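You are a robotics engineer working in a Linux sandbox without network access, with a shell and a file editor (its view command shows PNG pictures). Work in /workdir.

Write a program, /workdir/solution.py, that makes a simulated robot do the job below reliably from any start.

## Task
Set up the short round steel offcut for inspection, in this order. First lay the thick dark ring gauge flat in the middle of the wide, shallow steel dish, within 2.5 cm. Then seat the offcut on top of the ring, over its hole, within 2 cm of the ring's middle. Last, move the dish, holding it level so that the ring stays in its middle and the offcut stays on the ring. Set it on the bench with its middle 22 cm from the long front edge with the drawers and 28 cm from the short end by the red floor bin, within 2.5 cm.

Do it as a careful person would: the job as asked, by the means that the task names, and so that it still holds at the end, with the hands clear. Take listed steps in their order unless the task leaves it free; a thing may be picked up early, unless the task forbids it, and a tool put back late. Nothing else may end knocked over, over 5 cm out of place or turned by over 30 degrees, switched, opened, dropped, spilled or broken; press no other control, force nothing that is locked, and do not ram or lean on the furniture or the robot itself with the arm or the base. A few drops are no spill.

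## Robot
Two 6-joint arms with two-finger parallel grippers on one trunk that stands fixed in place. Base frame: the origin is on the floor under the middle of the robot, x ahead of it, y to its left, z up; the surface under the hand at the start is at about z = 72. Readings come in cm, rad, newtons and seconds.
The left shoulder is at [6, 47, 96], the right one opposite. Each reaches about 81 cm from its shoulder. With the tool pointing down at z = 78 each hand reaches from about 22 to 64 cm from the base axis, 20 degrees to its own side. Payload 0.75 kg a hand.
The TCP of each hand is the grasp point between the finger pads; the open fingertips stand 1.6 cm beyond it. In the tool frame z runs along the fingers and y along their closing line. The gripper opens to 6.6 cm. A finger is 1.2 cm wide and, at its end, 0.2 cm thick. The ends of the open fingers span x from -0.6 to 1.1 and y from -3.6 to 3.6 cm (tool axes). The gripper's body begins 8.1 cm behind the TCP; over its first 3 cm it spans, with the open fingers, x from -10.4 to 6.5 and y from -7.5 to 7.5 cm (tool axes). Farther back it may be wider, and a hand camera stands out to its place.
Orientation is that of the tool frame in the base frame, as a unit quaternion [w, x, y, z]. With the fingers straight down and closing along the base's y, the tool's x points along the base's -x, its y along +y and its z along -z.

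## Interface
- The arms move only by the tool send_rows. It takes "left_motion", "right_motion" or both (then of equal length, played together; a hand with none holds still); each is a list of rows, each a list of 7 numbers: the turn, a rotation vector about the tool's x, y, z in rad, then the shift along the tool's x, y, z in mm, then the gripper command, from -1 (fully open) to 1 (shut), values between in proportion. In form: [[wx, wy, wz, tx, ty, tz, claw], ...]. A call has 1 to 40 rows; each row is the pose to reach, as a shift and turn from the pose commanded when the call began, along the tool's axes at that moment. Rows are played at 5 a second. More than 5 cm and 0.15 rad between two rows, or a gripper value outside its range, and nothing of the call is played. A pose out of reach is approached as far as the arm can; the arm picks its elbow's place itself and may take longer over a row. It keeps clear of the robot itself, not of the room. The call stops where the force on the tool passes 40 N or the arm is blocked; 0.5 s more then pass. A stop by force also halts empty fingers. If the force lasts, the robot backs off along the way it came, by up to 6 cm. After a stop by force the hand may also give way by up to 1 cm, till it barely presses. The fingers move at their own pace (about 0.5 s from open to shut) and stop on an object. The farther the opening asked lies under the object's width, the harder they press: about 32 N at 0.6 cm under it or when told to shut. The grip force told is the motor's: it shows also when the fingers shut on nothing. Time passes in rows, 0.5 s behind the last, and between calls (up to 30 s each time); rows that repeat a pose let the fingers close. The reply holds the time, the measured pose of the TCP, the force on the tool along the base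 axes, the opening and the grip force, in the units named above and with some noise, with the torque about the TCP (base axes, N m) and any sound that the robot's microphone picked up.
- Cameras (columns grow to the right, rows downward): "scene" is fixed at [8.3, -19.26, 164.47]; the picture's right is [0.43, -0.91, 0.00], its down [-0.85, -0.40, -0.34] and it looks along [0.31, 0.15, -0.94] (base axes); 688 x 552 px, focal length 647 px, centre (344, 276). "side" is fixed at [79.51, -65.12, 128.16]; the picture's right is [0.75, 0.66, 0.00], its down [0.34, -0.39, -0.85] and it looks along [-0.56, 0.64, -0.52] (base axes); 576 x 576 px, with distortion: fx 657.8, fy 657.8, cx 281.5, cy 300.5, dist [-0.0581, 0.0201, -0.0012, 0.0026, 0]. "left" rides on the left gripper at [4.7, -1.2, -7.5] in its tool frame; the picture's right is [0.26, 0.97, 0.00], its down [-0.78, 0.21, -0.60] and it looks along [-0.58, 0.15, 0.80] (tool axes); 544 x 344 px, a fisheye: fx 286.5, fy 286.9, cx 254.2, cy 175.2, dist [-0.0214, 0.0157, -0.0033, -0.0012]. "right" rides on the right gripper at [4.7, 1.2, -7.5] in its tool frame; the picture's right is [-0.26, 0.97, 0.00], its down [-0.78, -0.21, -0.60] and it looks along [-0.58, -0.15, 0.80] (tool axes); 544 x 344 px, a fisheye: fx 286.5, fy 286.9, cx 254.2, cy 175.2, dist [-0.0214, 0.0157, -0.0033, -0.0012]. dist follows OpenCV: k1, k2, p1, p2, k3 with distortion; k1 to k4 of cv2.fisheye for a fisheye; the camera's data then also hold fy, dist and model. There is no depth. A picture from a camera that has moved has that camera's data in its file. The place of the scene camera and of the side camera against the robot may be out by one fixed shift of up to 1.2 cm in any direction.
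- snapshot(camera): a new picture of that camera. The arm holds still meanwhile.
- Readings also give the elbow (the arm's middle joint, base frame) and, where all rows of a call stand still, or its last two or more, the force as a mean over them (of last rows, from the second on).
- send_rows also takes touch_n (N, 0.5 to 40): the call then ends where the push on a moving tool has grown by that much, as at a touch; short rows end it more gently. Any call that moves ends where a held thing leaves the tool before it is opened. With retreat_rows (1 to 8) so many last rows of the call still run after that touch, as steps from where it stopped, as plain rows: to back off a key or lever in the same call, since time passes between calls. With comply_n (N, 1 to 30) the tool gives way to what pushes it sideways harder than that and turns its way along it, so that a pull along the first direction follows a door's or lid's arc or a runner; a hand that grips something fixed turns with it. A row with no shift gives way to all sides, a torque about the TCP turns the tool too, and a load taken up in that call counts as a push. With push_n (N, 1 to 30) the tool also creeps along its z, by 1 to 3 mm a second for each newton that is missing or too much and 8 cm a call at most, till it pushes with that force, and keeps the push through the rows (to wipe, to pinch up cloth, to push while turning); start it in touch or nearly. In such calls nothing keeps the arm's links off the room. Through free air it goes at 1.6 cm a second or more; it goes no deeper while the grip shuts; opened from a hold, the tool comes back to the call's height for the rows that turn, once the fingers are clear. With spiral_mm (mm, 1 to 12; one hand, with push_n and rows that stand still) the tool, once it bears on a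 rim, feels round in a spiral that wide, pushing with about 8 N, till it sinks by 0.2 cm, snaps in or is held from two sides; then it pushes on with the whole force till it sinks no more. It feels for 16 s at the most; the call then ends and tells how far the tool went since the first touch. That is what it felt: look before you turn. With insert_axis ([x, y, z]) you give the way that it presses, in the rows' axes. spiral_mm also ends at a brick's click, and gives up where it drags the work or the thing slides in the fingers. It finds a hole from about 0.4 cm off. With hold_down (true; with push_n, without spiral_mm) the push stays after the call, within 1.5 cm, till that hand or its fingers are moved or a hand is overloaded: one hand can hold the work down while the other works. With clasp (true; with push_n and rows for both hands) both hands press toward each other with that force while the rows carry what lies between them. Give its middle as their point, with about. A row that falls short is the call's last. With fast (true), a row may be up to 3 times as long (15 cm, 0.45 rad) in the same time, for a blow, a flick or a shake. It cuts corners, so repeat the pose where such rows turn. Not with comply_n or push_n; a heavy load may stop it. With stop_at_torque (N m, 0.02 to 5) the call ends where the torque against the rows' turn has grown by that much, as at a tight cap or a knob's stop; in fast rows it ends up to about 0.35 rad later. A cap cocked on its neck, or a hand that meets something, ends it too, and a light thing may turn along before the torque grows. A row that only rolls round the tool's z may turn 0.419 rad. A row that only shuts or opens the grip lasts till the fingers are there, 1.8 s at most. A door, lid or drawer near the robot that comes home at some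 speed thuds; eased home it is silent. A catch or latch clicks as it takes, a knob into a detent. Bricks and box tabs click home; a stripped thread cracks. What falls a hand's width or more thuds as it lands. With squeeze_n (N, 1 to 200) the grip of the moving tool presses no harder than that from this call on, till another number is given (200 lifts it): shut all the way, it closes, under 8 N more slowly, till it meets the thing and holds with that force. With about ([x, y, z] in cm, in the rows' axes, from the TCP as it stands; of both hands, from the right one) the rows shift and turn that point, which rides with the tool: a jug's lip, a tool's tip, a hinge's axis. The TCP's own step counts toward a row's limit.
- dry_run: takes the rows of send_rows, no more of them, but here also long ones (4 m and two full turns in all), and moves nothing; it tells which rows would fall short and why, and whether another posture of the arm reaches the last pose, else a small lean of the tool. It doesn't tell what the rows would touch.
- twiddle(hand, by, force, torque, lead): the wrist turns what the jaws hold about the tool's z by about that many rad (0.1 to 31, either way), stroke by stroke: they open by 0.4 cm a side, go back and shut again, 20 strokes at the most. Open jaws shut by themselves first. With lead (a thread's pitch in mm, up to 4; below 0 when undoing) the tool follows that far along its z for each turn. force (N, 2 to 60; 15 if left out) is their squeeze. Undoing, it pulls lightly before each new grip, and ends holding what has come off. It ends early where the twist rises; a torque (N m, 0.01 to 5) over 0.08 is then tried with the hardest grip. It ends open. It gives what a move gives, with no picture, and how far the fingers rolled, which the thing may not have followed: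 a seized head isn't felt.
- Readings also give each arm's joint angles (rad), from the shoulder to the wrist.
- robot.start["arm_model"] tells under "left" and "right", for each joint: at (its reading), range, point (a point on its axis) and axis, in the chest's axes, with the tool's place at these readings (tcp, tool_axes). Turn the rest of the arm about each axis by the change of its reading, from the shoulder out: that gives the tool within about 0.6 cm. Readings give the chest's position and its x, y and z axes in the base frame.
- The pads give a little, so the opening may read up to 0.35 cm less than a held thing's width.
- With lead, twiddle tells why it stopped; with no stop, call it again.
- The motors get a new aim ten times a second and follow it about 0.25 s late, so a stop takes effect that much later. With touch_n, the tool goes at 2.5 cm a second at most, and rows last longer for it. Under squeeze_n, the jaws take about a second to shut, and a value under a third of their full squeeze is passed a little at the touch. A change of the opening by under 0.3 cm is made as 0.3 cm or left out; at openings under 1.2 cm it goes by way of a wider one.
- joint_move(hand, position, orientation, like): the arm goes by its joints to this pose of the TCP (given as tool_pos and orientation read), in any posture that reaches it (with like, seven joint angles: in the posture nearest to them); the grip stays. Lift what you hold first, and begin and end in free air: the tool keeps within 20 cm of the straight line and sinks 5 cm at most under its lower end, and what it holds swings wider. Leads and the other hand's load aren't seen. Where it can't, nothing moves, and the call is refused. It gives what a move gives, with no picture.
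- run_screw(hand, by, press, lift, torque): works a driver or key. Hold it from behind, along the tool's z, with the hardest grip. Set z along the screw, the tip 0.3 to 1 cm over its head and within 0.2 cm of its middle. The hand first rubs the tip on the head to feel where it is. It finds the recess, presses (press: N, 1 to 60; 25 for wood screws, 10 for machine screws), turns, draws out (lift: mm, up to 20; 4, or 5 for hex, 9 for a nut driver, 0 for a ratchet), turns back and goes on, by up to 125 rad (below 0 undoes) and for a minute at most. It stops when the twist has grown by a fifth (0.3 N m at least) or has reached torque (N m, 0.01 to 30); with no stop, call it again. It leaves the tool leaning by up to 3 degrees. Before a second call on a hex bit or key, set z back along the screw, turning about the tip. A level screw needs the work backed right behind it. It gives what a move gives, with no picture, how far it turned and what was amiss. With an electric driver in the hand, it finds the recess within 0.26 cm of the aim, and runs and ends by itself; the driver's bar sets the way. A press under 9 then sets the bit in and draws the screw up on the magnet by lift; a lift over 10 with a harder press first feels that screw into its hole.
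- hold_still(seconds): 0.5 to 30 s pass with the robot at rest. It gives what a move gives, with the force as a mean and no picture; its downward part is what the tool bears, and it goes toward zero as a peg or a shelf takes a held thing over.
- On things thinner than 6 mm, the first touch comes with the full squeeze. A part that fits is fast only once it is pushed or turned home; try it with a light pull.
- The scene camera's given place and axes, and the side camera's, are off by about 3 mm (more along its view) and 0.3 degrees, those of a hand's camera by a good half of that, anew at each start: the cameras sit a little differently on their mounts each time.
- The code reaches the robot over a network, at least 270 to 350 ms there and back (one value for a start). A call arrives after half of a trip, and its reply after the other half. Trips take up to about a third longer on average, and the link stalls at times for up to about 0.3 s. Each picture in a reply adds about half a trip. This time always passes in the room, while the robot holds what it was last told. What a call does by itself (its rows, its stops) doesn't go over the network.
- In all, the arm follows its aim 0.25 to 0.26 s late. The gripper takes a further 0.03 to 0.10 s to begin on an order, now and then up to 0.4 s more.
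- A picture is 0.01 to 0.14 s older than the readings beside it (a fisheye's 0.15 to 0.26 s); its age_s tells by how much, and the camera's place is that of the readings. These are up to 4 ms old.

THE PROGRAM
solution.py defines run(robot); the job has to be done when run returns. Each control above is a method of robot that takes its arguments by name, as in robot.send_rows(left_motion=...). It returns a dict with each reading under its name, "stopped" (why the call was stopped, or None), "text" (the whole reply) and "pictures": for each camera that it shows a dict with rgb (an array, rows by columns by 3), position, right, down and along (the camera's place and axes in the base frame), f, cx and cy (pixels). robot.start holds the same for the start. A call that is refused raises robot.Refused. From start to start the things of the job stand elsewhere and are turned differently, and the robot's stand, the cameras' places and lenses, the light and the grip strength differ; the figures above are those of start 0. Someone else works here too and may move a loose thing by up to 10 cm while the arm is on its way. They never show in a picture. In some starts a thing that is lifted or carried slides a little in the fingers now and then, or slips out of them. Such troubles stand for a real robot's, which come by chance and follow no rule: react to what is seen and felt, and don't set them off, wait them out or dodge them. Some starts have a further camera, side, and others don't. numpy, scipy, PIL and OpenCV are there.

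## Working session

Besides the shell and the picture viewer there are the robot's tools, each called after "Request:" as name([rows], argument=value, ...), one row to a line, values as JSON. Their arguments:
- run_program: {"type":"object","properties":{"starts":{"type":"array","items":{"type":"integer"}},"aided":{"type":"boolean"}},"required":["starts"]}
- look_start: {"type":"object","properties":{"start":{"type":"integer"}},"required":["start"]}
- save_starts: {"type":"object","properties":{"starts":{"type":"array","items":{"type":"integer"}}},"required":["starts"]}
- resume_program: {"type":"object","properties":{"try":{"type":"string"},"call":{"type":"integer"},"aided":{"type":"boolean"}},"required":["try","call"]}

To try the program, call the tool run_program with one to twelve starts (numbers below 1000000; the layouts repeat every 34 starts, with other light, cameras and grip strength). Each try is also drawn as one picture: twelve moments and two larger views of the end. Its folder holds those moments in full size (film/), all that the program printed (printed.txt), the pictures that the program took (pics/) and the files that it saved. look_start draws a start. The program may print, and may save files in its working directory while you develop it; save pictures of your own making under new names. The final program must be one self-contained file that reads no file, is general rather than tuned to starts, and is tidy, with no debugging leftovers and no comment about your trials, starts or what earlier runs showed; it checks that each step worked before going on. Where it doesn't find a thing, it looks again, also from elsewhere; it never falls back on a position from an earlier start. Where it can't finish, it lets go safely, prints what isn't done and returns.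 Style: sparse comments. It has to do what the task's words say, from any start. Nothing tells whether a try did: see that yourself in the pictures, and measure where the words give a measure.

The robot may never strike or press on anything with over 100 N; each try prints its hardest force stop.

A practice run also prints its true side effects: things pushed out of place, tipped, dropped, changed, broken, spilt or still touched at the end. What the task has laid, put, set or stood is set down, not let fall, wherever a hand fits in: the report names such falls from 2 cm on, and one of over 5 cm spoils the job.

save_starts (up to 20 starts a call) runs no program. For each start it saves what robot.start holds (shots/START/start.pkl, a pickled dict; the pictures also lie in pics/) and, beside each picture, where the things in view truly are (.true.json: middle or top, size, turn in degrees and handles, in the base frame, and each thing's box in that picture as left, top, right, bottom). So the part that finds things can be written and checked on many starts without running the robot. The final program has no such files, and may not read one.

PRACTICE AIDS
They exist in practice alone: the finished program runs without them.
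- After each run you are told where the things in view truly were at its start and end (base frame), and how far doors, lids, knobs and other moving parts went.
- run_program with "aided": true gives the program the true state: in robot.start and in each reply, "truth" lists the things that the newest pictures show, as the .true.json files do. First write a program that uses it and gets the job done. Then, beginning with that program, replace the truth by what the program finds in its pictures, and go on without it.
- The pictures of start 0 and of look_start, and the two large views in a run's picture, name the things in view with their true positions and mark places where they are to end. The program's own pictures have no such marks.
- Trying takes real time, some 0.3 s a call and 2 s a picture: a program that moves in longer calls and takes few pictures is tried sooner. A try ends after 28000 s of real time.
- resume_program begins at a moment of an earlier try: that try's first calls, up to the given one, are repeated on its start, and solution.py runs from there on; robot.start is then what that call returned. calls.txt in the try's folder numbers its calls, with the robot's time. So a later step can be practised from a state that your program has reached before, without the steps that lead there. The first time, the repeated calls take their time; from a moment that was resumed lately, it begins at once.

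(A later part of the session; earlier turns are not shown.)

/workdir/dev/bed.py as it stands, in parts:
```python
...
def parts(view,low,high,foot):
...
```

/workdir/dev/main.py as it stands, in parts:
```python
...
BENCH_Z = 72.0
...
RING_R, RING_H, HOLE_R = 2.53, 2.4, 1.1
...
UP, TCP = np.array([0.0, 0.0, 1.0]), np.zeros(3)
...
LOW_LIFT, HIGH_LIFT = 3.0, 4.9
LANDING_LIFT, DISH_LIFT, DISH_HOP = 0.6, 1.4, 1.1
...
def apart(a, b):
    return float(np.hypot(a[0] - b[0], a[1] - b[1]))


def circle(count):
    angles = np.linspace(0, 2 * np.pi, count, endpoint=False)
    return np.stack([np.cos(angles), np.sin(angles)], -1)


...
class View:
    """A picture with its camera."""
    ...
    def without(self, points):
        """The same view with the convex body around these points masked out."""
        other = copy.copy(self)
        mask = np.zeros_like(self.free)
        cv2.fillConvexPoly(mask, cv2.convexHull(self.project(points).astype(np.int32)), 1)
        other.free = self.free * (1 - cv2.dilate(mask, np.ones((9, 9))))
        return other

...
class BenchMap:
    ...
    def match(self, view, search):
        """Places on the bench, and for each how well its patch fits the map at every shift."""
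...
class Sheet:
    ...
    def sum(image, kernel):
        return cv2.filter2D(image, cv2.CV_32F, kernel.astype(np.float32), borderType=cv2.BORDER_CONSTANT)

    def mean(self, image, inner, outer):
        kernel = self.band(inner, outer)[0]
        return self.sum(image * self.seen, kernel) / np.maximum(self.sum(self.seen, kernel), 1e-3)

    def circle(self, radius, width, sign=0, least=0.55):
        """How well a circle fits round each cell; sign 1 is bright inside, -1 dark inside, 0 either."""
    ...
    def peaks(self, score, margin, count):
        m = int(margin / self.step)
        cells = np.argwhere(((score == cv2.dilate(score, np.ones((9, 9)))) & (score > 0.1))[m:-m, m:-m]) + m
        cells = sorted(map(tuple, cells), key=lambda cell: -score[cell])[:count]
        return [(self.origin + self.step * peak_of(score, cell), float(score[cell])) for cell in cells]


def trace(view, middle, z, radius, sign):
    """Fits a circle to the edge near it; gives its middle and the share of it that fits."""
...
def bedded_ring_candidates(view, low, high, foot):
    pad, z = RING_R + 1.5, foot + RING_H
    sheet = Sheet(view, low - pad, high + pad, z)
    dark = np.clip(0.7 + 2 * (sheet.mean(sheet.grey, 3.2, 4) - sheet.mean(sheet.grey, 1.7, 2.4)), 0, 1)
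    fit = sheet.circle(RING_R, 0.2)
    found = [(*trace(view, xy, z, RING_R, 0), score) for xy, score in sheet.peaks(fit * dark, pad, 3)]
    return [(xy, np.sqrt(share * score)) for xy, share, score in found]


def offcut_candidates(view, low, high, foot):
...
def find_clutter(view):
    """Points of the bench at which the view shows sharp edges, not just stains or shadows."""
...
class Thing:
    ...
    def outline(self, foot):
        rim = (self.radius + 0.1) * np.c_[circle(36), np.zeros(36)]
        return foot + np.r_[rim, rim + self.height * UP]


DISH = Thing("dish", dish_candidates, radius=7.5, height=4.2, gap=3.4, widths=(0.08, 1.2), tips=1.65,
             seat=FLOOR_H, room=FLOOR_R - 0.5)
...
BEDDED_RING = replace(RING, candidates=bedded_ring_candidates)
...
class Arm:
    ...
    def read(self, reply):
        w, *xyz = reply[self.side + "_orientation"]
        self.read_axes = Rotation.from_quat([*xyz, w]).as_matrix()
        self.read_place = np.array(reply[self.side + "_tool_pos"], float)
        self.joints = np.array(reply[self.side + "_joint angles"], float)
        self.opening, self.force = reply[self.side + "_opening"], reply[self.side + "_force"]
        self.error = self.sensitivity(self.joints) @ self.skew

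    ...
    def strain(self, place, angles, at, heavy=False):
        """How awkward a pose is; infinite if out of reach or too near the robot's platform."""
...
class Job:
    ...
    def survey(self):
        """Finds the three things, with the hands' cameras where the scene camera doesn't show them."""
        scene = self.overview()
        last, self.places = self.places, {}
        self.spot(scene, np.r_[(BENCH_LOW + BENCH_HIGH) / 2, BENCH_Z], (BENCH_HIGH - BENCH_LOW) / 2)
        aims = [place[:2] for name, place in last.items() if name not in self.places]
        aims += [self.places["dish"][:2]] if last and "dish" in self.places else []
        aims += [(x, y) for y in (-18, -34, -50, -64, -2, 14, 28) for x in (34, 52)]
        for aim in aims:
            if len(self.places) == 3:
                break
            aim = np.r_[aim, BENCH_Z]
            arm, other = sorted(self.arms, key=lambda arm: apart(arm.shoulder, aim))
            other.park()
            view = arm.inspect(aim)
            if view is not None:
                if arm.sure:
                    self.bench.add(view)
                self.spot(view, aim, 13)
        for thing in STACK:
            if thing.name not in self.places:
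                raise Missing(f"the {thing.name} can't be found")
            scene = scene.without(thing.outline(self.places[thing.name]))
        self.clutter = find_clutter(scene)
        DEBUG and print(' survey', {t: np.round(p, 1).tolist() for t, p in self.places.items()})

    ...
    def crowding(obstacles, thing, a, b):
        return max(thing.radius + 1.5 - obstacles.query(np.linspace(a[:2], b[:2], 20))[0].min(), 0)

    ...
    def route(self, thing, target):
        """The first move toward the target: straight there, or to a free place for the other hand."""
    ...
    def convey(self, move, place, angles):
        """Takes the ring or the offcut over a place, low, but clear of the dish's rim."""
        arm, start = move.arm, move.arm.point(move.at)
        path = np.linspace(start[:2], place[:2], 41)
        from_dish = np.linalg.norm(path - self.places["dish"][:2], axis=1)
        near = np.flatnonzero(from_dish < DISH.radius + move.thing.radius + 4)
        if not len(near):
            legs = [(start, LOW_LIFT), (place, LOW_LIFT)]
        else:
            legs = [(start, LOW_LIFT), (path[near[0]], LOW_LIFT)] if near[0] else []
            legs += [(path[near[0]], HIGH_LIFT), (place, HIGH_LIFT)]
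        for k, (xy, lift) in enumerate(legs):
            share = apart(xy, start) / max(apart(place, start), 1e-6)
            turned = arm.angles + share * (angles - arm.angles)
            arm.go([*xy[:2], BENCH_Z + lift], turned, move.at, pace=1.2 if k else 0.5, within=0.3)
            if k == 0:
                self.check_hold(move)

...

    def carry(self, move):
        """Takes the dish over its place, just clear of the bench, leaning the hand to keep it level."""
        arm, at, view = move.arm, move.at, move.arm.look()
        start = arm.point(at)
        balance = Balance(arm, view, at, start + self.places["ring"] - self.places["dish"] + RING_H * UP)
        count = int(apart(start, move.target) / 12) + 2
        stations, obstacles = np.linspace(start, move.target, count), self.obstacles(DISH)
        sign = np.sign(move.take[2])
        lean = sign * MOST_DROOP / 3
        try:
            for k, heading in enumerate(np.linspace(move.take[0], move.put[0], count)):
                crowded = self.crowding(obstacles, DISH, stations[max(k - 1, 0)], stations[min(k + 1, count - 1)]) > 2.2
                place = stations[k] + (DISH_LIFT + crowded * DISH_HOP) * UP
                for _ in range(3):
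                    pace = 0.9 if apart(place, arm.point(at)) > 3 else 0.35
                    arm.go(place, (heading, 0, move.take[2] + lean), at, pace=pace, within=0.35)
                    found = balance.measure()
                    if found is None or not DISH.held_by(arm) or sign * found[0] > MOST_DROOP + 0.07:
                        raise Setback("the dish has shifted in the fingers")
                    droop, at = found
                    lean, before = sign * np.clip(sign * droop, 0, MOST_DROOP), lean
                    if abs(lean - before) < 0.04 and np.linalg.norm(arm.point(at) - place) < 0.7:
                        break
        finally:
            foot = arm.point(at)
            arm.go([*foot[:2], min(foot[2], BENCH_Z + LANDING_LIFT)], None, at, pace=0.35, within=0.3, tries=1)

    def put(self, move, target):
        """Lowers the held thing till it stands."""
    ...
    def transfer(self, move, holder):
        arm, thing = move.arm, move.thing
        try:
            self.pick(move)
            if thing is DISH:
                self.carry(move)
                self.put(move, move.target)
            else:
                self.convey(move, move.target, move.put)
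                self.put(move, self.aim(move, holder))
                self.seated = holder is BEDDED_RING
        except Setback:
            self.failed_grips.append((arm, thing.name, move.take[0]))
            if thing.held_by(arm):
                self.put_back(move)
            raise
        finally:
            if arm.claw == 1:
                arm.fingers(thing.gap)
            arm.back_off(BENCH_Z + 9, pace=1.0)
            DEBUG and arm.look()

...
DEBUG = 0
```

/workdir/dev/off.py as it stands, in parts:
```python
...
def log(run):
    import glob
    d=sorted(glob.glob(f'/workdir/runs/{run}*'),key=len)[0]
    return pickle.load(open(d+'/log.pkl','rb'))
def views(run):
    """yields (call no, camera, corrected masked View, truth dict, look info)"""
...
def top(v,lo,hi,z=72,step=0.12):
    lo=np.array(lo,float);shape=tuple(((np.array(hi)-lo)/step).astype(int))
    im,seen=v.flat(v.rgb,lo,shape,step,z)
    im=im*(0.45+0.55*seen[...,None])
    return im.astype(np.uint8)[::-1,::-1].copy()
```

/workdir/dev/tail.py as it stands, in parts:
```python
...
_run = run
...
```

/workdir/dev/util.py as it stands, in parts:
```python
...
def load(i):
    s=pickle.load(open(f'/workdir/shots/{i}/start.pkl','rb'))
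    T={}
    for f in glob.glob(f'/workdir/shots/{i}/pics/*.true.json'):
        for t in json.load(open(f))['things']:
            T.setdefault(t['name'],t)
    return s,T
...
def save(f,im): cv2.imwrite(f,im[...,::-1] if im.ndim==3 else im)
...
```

```bash
cd /workdir/dev; cat > bed2.py <<'E'
import pickle,numpy as np,collections
R=[r for r in pickle.load(open('/tmp/bed.pkl','rb')) if len(r[5])]
V={'old':lambda P:np.sqrt(P[:,2]*P[:,3]*np.clip(0.7+2*P[:,4],0,1)),
   'floor.6':lambda P:np.sqrt(P[:,2]*P[:,3]*np.clip(0.7+2*P[:,4],0.6,1)),
   'abs':lambda P:np.sqrt(P[:,2]*P[:,3]*np.clip(0.7+2*abs(P[:,4]),0,1)),
   'none':lambda P:np.sqrt(P[:,2]*P[:,3]),
   'plain':lambda P:np.sqrt(P[:,2]*P[:,3]*np.clip(1.4-P[:,5],0,1))}
S=collections.defaultdict(list)
for run,n,c,g,off,P,pl in R:
    if c=='scene': S[run].append(P[V['old'](P).argmax(),:2]-g[:2])
S={k:np.median(v,0) for k,v in S.items()}
R=[r for r in R if r[0] in S and np.hypot(*S[r[0]])<2.5]
for cam in ('hand','scene'):
  for name,f in V.items():
    t,fa,who=[],[],[]
    for run,n,c,g,off,P,pl in R:
        if (c=='scene')!=(cam=='scene'): continue
        same=np.hypot(*(P[:,:2]-g[:2]-S[run]).T)<0.6; s=f(P)
        t.append(np.r_[0,s[same]].max()); fa.append(np.r_[0,s[~same]].max()); who.append('%s:%d'%(run,n))
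    t,fa=np.array(t),np.array(fa)
    print(cam,name,len(t),'true pct',np.percentile(t,[0,1,5,50]).round(2),'false',np.percentile(fa,[50,95,99,100]).round(2),'wrong',(fa>t).sum(),'<.35',(t<.35).sum(),'<.5',(t<.5).sum())
    if name=='none': print([(w,round(a,2),round(b,2)) for w,a,b in zip(who,t,fa) if b>a or b>0.5])
E
python3 bed2.py | sed 's/np.float64//g'
```

```text
hand old 406 true pct [0.   0.   0.   0.66] false [0.3  0.38 0.41 0.45] wrong 77 <.35 85 <.5 129
hand floor.6 406 true pct [0.   0.   0.   0.66] false [0.3  0.38 0.41 0.45] wrong 29 <.35 31 <.5 103
hand abs 406 true pct [0.   0.   0.   0.68] false [0.33 0.39 0.42 0.45] wrong 25 <.35 27 <.5 50
hand none 406 true pct [0.  0.  0.  0.7] false [0.33 0.4  0.44 0.46] wrong 24 <.35 26 <.5 41
[('024_start41:41', (0.0), (0.21)), ('024_start41:54', (0.3), (0.38)), ('024_start41:55', (0.0), (0.33)), ('024_start46:47', (0.0), (0.34)), ('024_start46:48', (0.0), (0.28)), ('024_start54:67', (0.0), (0.32)), ('024_start54:68', (0.0), (0.31)), ('024_start59:85', (0.0), (0.3)), ('025_start41:78', (0.27), (0.28)), ('025_start56:51', (0.0), (0.2)), ('025_start56:58', (0.0), (0.3)), ('025_start56:71', (0.0), (0.38)), ('026_start41:49', (0.0), (0.21)), ('026_start41:66', (0.0), (0.31)), ('026_start41:84', (0.0), (0.33)), ('026_start41:87', (0.0), (0.24)), ('026_start56:40', (0.0), (0.23)), ('026_start56:49', (0.0), (0.24)), ('026_start56:61', (0.0), (0.35)), ('026_start59:86', (0.0), (0.24)), ('027_start77:50', (0.0), (0.31)), ('027_start77:56', (0.0), (0.36)), ('027_start78:53', (0.0), (0.14)), ('027_start78:60', (0.0), (0.15))]
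hand plain 406 true pct [0.   0.   0.   0.69] false [0.31 0.38 0.41 0.43] wrong 23 <.35 26 <.5 45
scene old 130 true pct [0.67 0.69 0.73 0.8 ] false [0.43 0.58 0.66 0.67] wrong 0 <.35 0 <.5 0
scene floor.6 130 true pct [0.67 0.69 0.73 0.8 ] false [0.43 0.58 0.66 0.67] wrong 0 <.35 0 <.5 0
scene abs 130 true pct [0.67 0.69 0.73 0.8 ] false [0.45 0.58 0.66 0.67] wrong 0 <.35 0 <.5 0
scene none 130 true pct [0.67 0.69 0.73 0.8 ] false [0.45 0.58 0.66 0.67] wrong 0 <.35 0 <.5 0
[('022_start1:115', (0.77), (0.53)), ('022_start31:116', (0.79), (0.66)), ('022_start39:80', (0.78), (0.58)), ('022_start50:73', (0.82), (0.51)), ('022_start50:103', (0.81), (0.52)), ('022_start52:115', (0.78), (0.55)), ('022_start61:92', (0.81), (0.51)), ('022_start65:46', (0.86), (0.57)), ('022_start65:112', (0.87), (0.52)), ('024_start46:31', (0.88), (0.57)), ('024_start46:59', (0.87), (0.52)), ('024_start54:46', (0.86), (0.67)), ('024_start54:79', (0.86), (0.67)), ('025_start46:48', (0.88), (0.57)), ('025_start46:74', (0.77), (0.58)), ('025_start46:100', (0.82), (0.55)), ('025_start46:128', (0.84), (0.56)), ('026_start46:40', (0.87), (0.55)), ('026_start46:68', (0.76), (0.54)), ('026_start46:77', (0.78), (0.52)), ('027_start70:46', (0.83), (0.61)), ('027_start71:48', (0.84), (0.58)), ('027_start71:78', (0.82), (0.56)), ('027_start72:46', (0.85), (0.57)), ('027_start77:45', (0.87), (0.55)), ('027_start80:113', (0.84), (0.57)), ('027_start81:51', (0.85), (0.52)), ('027_start81:79', (0.85), (0.5)), ('027_start81:110', (0.83), (0.61)), ('027_start81:184', (0.8), (0.51)), ('027_start82:125', (0.78), (0.51)), ('027_start83:124', (0.78), (0.59)), ('028_start102:111', (0.75), (0.54)), ('030_start200:155', (0.75), (0.65))]
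scene plain 130 true pct [0.67 0.69 0.73 0.8 ] false [0.37 0.5  0.56 0.58] wrong 0 <.35 0 <.5 0
```

```bash
cd /workdir/dev; cat > bed3.py <<'E'
import glob,off,numpy as np,main as M,pickle,sys
from multiprocessing import Pool
from bed import parts
def one(d):
    run=d.split('/')[-1]; rows=[]
    try: V=off.views(run)
    except Exception: return []
    T={}
    for n,cam,v,t,info in V:
        T.update(t)
        if 'gauge' not in T or 'dish' not in T: continue
        g,di=np.array(T['gauge']['centre']),np.array(T['dish']['centre'])
        if M.apart(g,di)<9 or g[2]>73.4: continue
        if cam!='scene' and (not info or not info['sure'] or M.apart(v.place,di)>22): continue
        P=parts(v,di[:2]-5.8,di[:2]+5.8,73.45)
        if len(P): P=P[np.hypot(*(P[:,:2]-di[:2]).T)<5.8]
        if len(P): rows.append((run,n,cam,P))
    return rows
ds=[d for d in sorted(glob.glob('/workdir/runs/0*_start*')) if int(d.split('/')[-1][:3])>=17]
with Pool(2) as p: R=sum(p.map(one,ds,1),[])
V={'old':lambda P:np.sqrt(P[:,2]*P[:,3]*np.clip(0.7+2*P[:,4],0,1)),
   'none':lambda P:np.sqrt(P[:,2]*P[:,3]),
   'plain':lambda P:np.sqrt(P[:,2]*P[:,3]*np.clip(1.4-P[:,5],0,1))}
for cam in ('hand','scene'):
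    for k,f in V.items():
        s=np.array([f(P).max() for run,n,c,P in R if (c=='scene')==(cam=='scene')]); print(cam,k,len(s),np.percentile(s,[50,95,99,100]).round(2))
E
time python3 bed3.py
cat > corr3.py <<'E'
import off,main as M,numpy as np,cv2,re,sys
from PIL import Image
ims=[]
for run in ('022_start50','022_start52','027_start80','030_start210'):
    d='/workdir/runs/'+run; L=off.log(run)
    lines=open(d+'/dbg.txt').read().split('\n'); k=[i for i,l in enumerate(lines) if l.startswith('  gripped dish')][0]
    k=[i for i in range(k) if lines[i].startswith('route')][-1]
    places={a:np.array(b) for a,b in eval(lines[k-1].split('survey')[1]).items()}
    n=[int(l.split('[')[1].split()[0]) for l in lines[:k] if l.startswith('  [') and 'scene' in l][-1]
    tgt=np.array([float(x) for x in re.findall(r'\[([^\[\]]*)\]',lines[k])[1].split()])
    o=[o for name,kw,o in L if name not in('start','look','follow')][n-1]
    scene=v=M.View(o['pictures']['scene'])
    for t in M.STACK: scene=scene.without(t.outline(places[t.name]))
    cl=M.find_clutter(scene)
    im=off.top(v,(14,-60),(74,24),72,0.16)
    px=lambda p:(int((24-p[1])/0.16),int((74-p[0])/0.16))
    for p in cl: cv2.circle(im,px(p),0,(255,0,0))
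    cv2.line(im,px(places['dish']),px(tgt),(0,255,0),1); cv2.circle(im,px(tgt),int(7.4/0.16),(0,255,0)); cv2.putText(im,run,(5,20),0,0.7,(255,255,0),2)
    ims.append(im)
Image.fromarray(np.vstack([np.hstack(ims[i:i+2]) for i in (0,2)])).save('m1.png')
E
python3 corr3.py
```

```text
hand old 41 [0.17 0.3  0.32 0.32]
hand none 41 [0.28 0.43 0.44 0.44]
hand plain 41 [0.28 0.43 0.44 0.44]
scene old 164 [0.22 0.37 0.4  0.4 ]
scene none 164 [0.36 0.46 0.47 0.49]
scene plain 164 [0.34 0.44 0.47 0.49]
real	0m31.179s
user	0m52.578s
sys	0m6.462s
```

View /workdir/dev/m1.png

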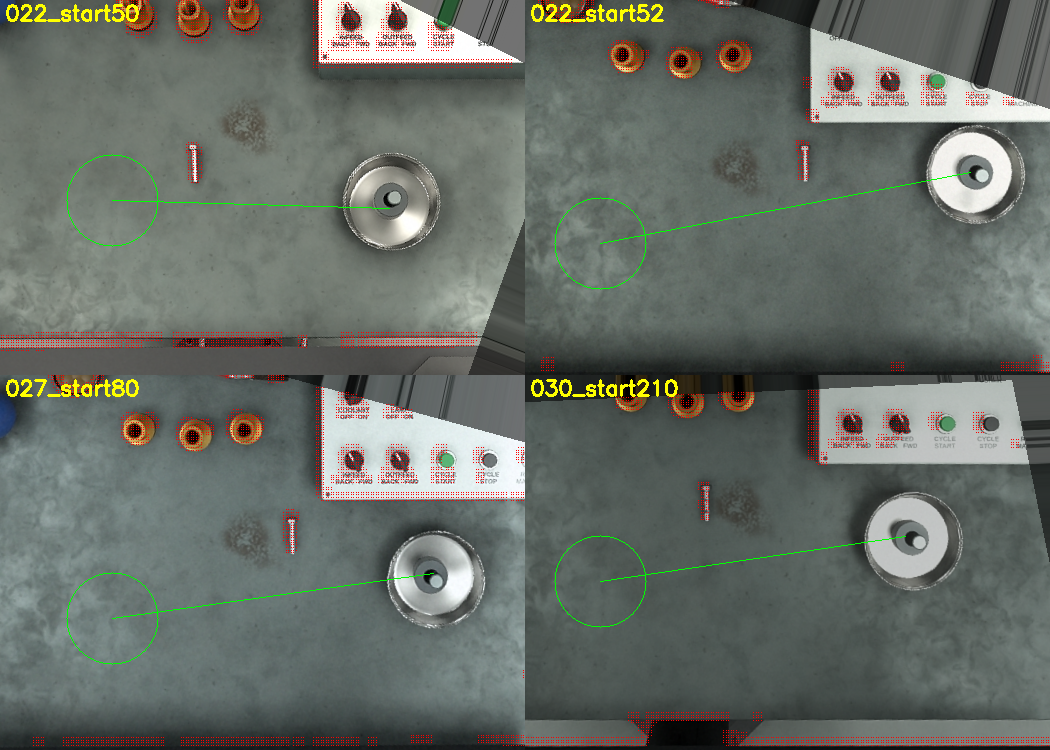

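```bash
cd /workdir/runs; for s in 200 202; do echo == $s; python3 - <<E
import glob,json,re
calls=[l.split() for l in open('029_start$s/calls.txt')]
pics={int(re.match(r'\d+',f.split('/')[-1])[0]):f for f in glob.glob('029_start$s/pics/*.json')}
out=[]
for c in calls:
    n=int(c[0])
    if n in pics and n>55:
        j=json.load(open(pics[n])); cam=pics[n].split('_')[-1][:-5]
        out.append('%d@%s %s %s'%(n,c[1],cam,'' if cam=='scene' else [round(x) for x in j['position']]))
print('; '.join(out))
E
done; grep -l "passed its limit" */dbg.txt | tail -20; cat ../dev/forces.py
```

```text
== 200
57@134.2 right [36, -15, 82]; 61@141.1 right [36, -15, 82]; 70@156.5 scene ; 74@163.3 right [35, -14, 92]; 77@168.4 right [35, -14, 85]; 81@176.4 right [35, -14, 82]; 86@188.2 right [35, -14, 85]; 94@201.9 right [27, -39, 87]; 96@205.6 right [26, -39, 84]; 105@220.9 scene ; 108@227.8 right [28, -22, 91]; 112@234.0 right [28, -22, 84]; 115@238.7 right [28, -22, 81]; 119@244.8 right [27, -22, 84]; 124@252.3 right [27, -40, 87]; 127@257.0 right [26, -40, 86]; 135@271.1 scene ; 138@277.0 right [26, -51, 93]; 141@285.0 right [26, -49, 86]; 145@293.1 right [26, -47, 83]; 147@300.5 right [26, -47, 83]; 150@308.9 right [26, -48, 84]; 152@312.3 right [27, -48, 84]; 155@316.4 right [27, -38, 84]; 158@319.1 right [27, -28, 84]; 160@324.4 right [27, -28, 84]; 164@329.5 right [28, -17, 84]; 167@334.5 right [28, -7, 83]
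== 202
59@133.5 scene ; 63@140.4 right [32, -9, 90]; 67@148.3 right [33, -8, 82]; 70@154.7 right [33, -7, 81]; 75@165.9 right [33, -7, 84]; 82@175.7 right [25, -28, 85]; 91@191.5 scene ; 94@198.0 right [25, -36, 93]; 98@205.8 right [25, -34, 86]; 100@209.0 right [24, -32, 83]; 102@212.7 right [24, -32, 83]; 106@223.8 right [24, -33, 83]; 108@230.8 right [24, -33, 84]; 112@235.8 right [27, -22, 84]; 114@238.4 right [28, -22, 83]; 118@246.4 right [29, -21, 83]; 121@249.9 right [33, -11, 82]; 125@258.3 right [32, -10, 82]; 134@278.7 scene 
008_start7/dbg.txt
015_start4/dbg.txt
025_start41/dbg.txt
import off,sys,numpy as np
np.set_printoptions(precision=2,suppress=True,linewidth=200)
for run in sys.argv[1:]:
    L=off.log(run); n=0; rows=[]
    for name,kw,o in L:
        if name in('start','look','follow'): continue
        n+=1
        if name=='send_rows':
            k=[k for k in kw if k.endswith('_motion')][0]; s=k.split('_')[0]
            rows.append((n,s,kw[k][-1][-1],np.array(o[s+'_tool_pos']),o.get(s+'_mean force'),o[s+'_moment'],o[s+'_opening'],o[s+'_grip_force']))
    print(run)
    for i,r in enumerate(rows):
        if r[2]==1 and i+1<len(rows) and rows[i+1][2]!=1 and rows[i+1][1]==r[1]:
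            for q in rows[i-3:i+2]: print('  ',*q)
            print()
```

View /workdir/runs/029_start202/film.png

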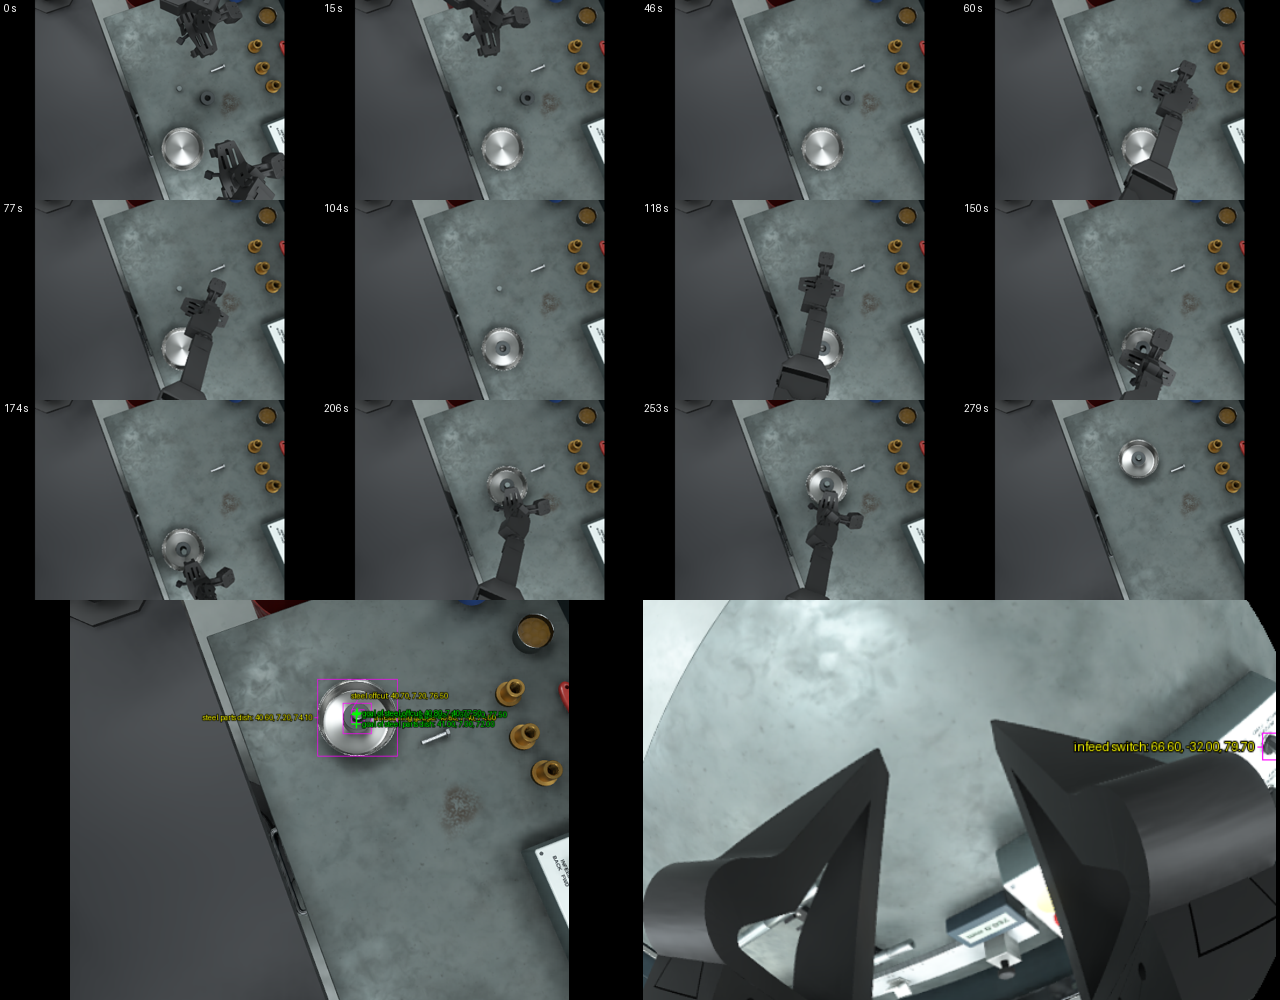

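```bash
cd /workdir/runs; tail -n +100 029_start202/calls.txt | awk '{printf "%s@%s:%s ", $1,$2,substr($4,1,4)}'; echo; ls 029_start202/pics | grep png | sort -n | tr '\n' ' '; echo; python3 - <<E
import json
for n in (118,121,125):
    j=json.load(open('029_start202/pics/%d_right.json'%n)); print(n,j['position'],j['along'])
E
cat > /workdir/dev/fmax.py <<'E'
import glob,off,numpy as np,main as M
for d in sorted(glob.glob('/workdir/runs/0*_start*')):
    run=d.split('/')[-1]
    if int(run[:3])<27: continue
    try: L=off.log(run)
    except Exception: continue
    n=0; big=[]
    for name,kw,o in L:
        if name in('start','look','follow'): continue
        n+=1
        if name=='send_rows':
            k=[k for k in kw if k.endswith('_motion')][0]; s=k.split('_')[0]
            F=np.array(o[s+'_force']); big.append((round(float(np.linalg.norm(F))),n,s,kw[k][-1][-1],F.round().tolist(),np.round(o[s+'_tool_pos']).tolist()))
    print(run,max(big))
E
cd /workdir/dev; python3 fmax.py
```

```text
100@209.0:send 101@210.6:send 102@212.7:send 103@214.3:send 104@216.9:send 105@218.8:send 106@223.8:send 107@224.2:snap 108@230.8:send 109@232.2:send 110@232.5:snap 111@235.5:send 112@235.8:snap 113@238.1:send 114@238.4:snap 115@240.8:send 116@241.1:snap 117@244.2:send 118@246.4:send 119@246.8:snap 120@249.5:send 121@249.9:snap 122@252.6:send 123@252.9:snap 124@256.9:send 125@258.3:send 126@258.7:snap 127@261.3:send 128@264.3:send 129@266.4:send 130@268.0:send 131@270.5:send 132@272.3:send 133@278.4:send 134@278.7:snap 
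000_left.png 000_right.png 000_scene.png 000_side.png 004_scene.png 007_left.png 010_left.png 014_left.png 017_left.png 021_scene.png 025_right.png 029_right.png 033_right.png 038_right.png 046_right.png 050_right.png 059_scene.png 063_right.png 067_right.png 070_right.png 075_right.png 082_right.png 091_scene.png 094_right.png 098_right.png 100_right.png 102_right.png 106_right.png 108_right.png 112_right.png 114_right.png 118_right.png 121_right.png 125_right.png 134_scene.png 137_right.png 139_right.png 142_right.png 144_right.png 147_right.png 149_right.png 152_right.png 155_right.png 164_scene.png 
118 [28.63, -21.22, 82.59] [0.5987, 0.0947, -0.7954]
121 [32.82, -10.95, 82.27] [0.6365, 0.0194, -0.771]
125 [31.82, -10.33, 82.2] [0.6321, 0.0285, -0.7743]
027_start68 (31, 27, 'left', 1.0, [21.0, -18.0, -14.0], [51.0, 5.0, 75.0])
027_start70 (24, 109, 'left', -0.3939393939393938, [-13.0, 20.0, -1.0], [26.0, -1.0, 86.0])
027_start71 (26, 25, 'right', 1.0, [18.0, 14.0, -14.0], [49.0, -14.0, 75.0])
027_start72 (26, 27, 'right', 1.0, [20.0, 11.0, -11.0], [50.0, -24.0, 77.0])
027_start74 (27, 114, 'right', 1.0, [-14.0, -23.0, 2.0], [38.0, 6.0, 76.0])
027_start76 (26, 49, 'right', 1.0, [11.0, 20.0, -12.0], [34.0, 2.0, 77.0])
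027_start77 (27, 24, 'right', 1.0, [16.0, 16.0, -14.0], [48.0, -4.0, 75.0])
027_start78 (26, 206, 'left', 1.0, [12.0, -10.0, -21.0], [36.0, 16.0, 77.0])
027_start80 (22, 91, 'right', 1.0, [14.0, -2.0, -17.0], [39.0, -41.0, 77.0])
027_start81 (31, 62, 'left', 1.0, [21.0, -20.0, -10.0], [51.0, 3.0, 76.0])
027_start82 (26, 74, 'right', 1.0, [11.0, 22.0, -8.0], [24.0, -1.0, 77.0])
027_start83 (27, 36, 'right', 1.0, [17.0, 16.0, -13.0], [42.0, -11.0, 76.0])
028_start102 (30, 139, 'right', 1.0, [-16.0, -25.0, 1.0], [38.0, 5.0, 76.0])
028_start115 (30, 54, 'right', -0.3939393939393938, [-21.0, -21.0, 5.0], [52.0, 1.0, 74.0])
030_start200 (26, 145, 'right', 1.0, [-13.0, -22.0, -1.0], [34.0, 5.0, 76.0])
030_start202 (25, 115, 'right', 1.0, [-13.0, -21.0, 2.0], [37.0, 2.0, 75.0])
030_start204 (31, 26, 'left', 1.0, [20.0, -20.0, -13.0], [51.0, 5.0, 75.0])
030_start209 (25, 103, 'right', 1.0, [-13.0, -21.0, 2.0], [38.0, 1.0, 75.0])
030_start210 (35, 163, 'right', 1.0, [-24.0, -12.0, 22.0], [45.0, -33.0, 76.0])
```

```bash
cd /workdir/dev; python3 - <<'E'
s=open('main.py').read()
def rep(a,b):
    global s
    assert s.count(a)==1,(s.count(a),a)
    s=s.replace(a,b)
rep('''    dark = np.clip(0.7 + 2 * (sheet.mean(sheet.grey, 3.2, 4) - sheet.mean(sheet.grey, 1.7, 2.4)), 0, 1)
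    fit = sheet.circle(RING_R, 0.2)
    found = [(*trace(view, xy, z, RING_R, 0), score) for xy, score in sheet.peaks(fit * dark, pad, 3)]
''','''    fit = sheet.circle(RING_R, 0.2)
    if not view.fisheye:  # from close by, the dish's wall may look darker than the ring
        fit *= np.clip(0.7 + 2 * (sheet.mean(sheet.grey, 3.2, 4) - sheet.mean(sheet.grey, 1.7, 2.4)), 0, 1)
    found = [(*trace(view, xy, z, RING_R, 0), score) for xy, score in sheet.peaks(fit, pad, 3)]
''')
rep('''        if not len(near):
            legs = [(start, LOW_LIFT), (place, LOW_LIFT)]
        else:
''','''        if from_dish.max() < DISH.room:
            legs = [(xy, max(start[2], place[2]) - BENCH_Z + 1.0) for xy in (start, place)]
        elif not len(near):
            legs = [(start, LOW_LIFT), (place, LOW_LIFT)]
        else:
''')
rep('''    def carry(self, move):
''','''    def course(self, move, start):
        """Places and headings for the dish. It swerves round what lies in its way, or else goes a little higher."""
        count, obstacles = int(apart(start, move.target) / 12) + 2, self.obstacles(DISH)
        line, headings = np.linspace(start, move.target, count), np.linspace(move.take[0], move.put[0], count)
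        swerves = np.outer((0, -2, 2, -4, 4, -6, 6), np.cross(UP, move.target - start) / apart(start, move.target))
        stations = line.copy()
        for k in range(1, count - 1):
            costs = [self.crowding(obstacles, DISH, line[k - 1] + swerve, line[k + 1] + swerve)
                     + 0.2 * move.arm.strain(line[k] + swerve, (headings[k], 0, move.take[2]), move.at)
                     + 0.2 * np.linalg.norm(swerve) for swerve in swerves]
            stations[k] += swerves[np.argmin(costs)]
        crowded = [self.crowding(obstacles, DISH, a, b) > 2.2 for a, b in zip(stations, stations[1:])]
        hops = np.r_[False, crowded] | np.r_[crowded, False]
        DEBUG and print('course', np.round(stations[:, :2]).tolist(), hops * 1)
        return zip(stations + np.outer(DISH_LIFT + hops * DISH_HOP, UP), headings)

    def carry(self, move):
''')
rep('''        count = int(apart(start, move.target) / 12) + 2
        stations, obstacles = np.linspace(start, move.target, count), self.obstacles(DISH)
''','')
rep('''            for k, heading in enumerate(np.linspace(move.take[0], move.put[0], count)):
                crowded = self.crowding(obstacles, DISH, stations[max(k - 1, 0)], stations[min(k + 1, count - 1)]) > 2.2
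                place = stations[k] + (DISH_LIFT + crowded * DISH_HOP) * UP
''','''            for place, heading in self.course(move, start):
''')
rep('''                self.seated = holder is BEDDED_RING
''','''                if thing.name == "offcut":
                    self.seated = holder is BEDDED_RING
''')
rep('''            if thing.name not in self.places:
                raise Missing''','''            if thing.name not in self.places:
                self.refuted.clear()
                raise Missing''')
open('main.py','w').write(s)
E
cat > course_t.py <<'E'
import off,main as M,numpy as np,re,glob
for d in sorted(glob.glob('/workdir/runs/0*_start*')):
    run=d.split('/')[-1]
    if int(run[:3])<17: continue
    try: lines=open(d+'/dbg.txt').read().split('\n')
    except Exception: continue
    ks=[i for i,l in enumerate(lines) if l.startswith('  gripped dish')]
    if not ks: continue
    L=off.log(run)
    class R: start=L[0][2]
    if 'arm_model' not in R.start: continue
    for k in ks[:1]+([ks[2]] if run=='030_start210' else []):
        k=[i for i in range(k) if lines[i].startswith('route')][-1]
        if 'survey' not in lines[k-1]: continue
        job=M.Job(R); job.places={a:np.array(b) for a,b in eval(lines[k-1].split('survey')[1]).items()}
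        n=[int(l.split('[')[1].split()[0]) for l in lines[:k] if l.startswith('  [') and 'scene' in l][-1]
        g=[l for l in lines if l.startswith(' goal')][0]; job.goal=np.r_[[float(x) for x in re.findall(r'[-\d.]+',g)],72]
        o=[o for name,kw,o in L if name not in('start','look','follow')][n-1]
        scene=M.View(o['pictures']['scene'])
        for t in M.STACK: scene=scene.without(t.outline(job.places[t.name]))
        job.clutter=M.find_clutter(scene)
        mv=job.route(M.DISH,job.goal); C=list(job.course(mv,mv.source)); P=np.array([p for p,h in C])
        line=np.linspace(mv.source,mv.target,len(C)); sw=np.hypot(*(P-line)[:,:2].T).round()
        ob=job.obstacles(M.DISH)
        if sw.any() or P[:,2].max()>74: print(run,mv.arm.side,' '.join('%.0f,%.0f%s'%(*p[:2],'^'*int(p[2]>74)) for p in P),'swerve',sw,'crowd %.1f -> %.1f'%(job.crowding(ob,M.DISH,mv.source,mv.target),max(job.crowding(ob,M.DISH,a,b) for a,b in zip(P,P[1:]))))
E
python3 course_t.py
```

```text
017_start12 right 43,-43 38,-34 36,-23 35,-13 37,-2 36,8 swerve [0. 4. 4. 4. 0. 0.] crowd 2.6 -> 0.0
017_start16 right 41,-38 41,-26 35,-15 36,-4 42,8 swerve [0. 0. 6. 6. 0.] crowd 5.0 -> 0.0
017_start17 right 55,-25 46,-16 45,-4 45,8 swerve [0. 6. 4. 0.] crowd 4.4 -> 1.1
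017_start18 right 48,-46 42,-37 38,-28 36,-18 34,-8 38,3 36,13 swerve [0. 4. 6. 6. 6. 0. 0.] crowd 5.3 -> 0.0
017_start21 right 35,-34 36,-22 35,-10 37,2 40,13 swerve [0. 0. 2. 2. 0.] crowd 1.0 -> 0.0
018_start16 right 41,-38 41,-26 35,-15 36,-4 42,8 swerve [0. 0. 6. 6. 0.] crowd 5.0 -> 0.0
018_start2 right 32,-26 35,-17 37,-8 37,2 swerve [0. 2. 2. 0.] crowd 1.5 -> 0.7
018_start28 right 41,-54 40,-42 37,-30 36,-18 36,-6 37,6 swerve [0. 0. 2. 2. 2. 0.] crowd 1.2 -> 0.0
018_start33 right 51,-27 49,-17 44,-8 42,2 41,13 swerve [0. 0. 2. 2. 0.] crowd 1.1 -> 0.0
022_start40 right 49,-37 48,-27 44,-18 43,-8 41,2 42,12 swerve [0. 0. 2. 2. 2. 0.] crowd 1.1 -> 0.0
022_start50 right 41,-38 41,-27 35,-16 36,-5 42,6 swerve [0. 0. 6. 6. 0.] crowd 5.7 -> 0.1
022_start52 right 46,-47 41,-38 37,-29 35,-19 35,-8 37,2 35,12 swerve [0. 4. 6. 6. 4. 0. 0.] crowd 5.1 -> 0.0
027_start70 right 32,-26 36,-17 38,-8 38,2 swerve [0. 2. 2. 0.] crowd 1.5 -> 0.0
027_start71 right 33,-27 36,-16 38,-4 37,8 swerve [0. 2. 2. 0.] crowd 2.0 -> 1.4
027_start74 right 48,-38 47,-28 43,-19 42,-9 40,1 41,11 swerve [0. 0. 2. 2. 2. 0.] crowd 1.4 -> 0.0
027_start80 right 42,-45 37,-35 35,-25 34,-15 37,-4 35,6 swerve [0. 4. 4. 4. 0. 0.] crowd 2.6 -> 0.0
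027_start82 right 34,-36 36,-24 32,-12 34,0 42,11 swerve [0. 0. 6. 6. 0.] crowd 5.8 -> 0.5
030_start209 right 44,-48 42,-38 41,-27 40,-16 41,-5 40,6 swerve [0. 2. 2. 2. 0. 0.] crowd 0.9 -> 0.0
030_start210 right 48,-37 47,-27 43,-18 42,-8 40,2 41,12 swerve [0. 0. 2. 2. 2. 0.] crowd 1.6 -> 0.0
030_start210 right 46,-17 42,-8 41,2 41,12 swerve [0. 2. 2. 0.] crowd 2.3 -> 0.4
```

```bash
cd /workdir/dev; cat > exp_e.py <<'E'
def experiment(R):
    import zlib
    seed = zlib.crc32(R.start['pictures']['scene']['rgb'].tobytes()); rnd = np.random.default_rng(seed)
    a, r = rnd.uniform(0, 6.28), rnd.uniform(2.6, 3.5); print('mis-lay', round(np.degrees(a)), round(r, 1))
    route, steps, state = Job.route, Job.open_steps, dict(on=True)
    def route2(self, thing, target):
        if state['on'] and thing.name == 'ring': target[:2] += r * np.array([np.cos(a), np.sin(a)])
        return route(self, thing, target)
    def steps2(self):
        s = steps(self)
        if state['on'] and 'ring' in self.places and self.places['ring'][2] > 73:
            if any('seat' in w for _, _, w in s): return [x for x in s if 'lay' not in x[2]]
            state['on'] = False; print('set up', R.T)
        return s
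    Job.route, Job.open_steps = route2, steps2
    _run(R)
E
cat main.py tail.py exp_e.py > ../solution.py
```

```text
(no output)
```

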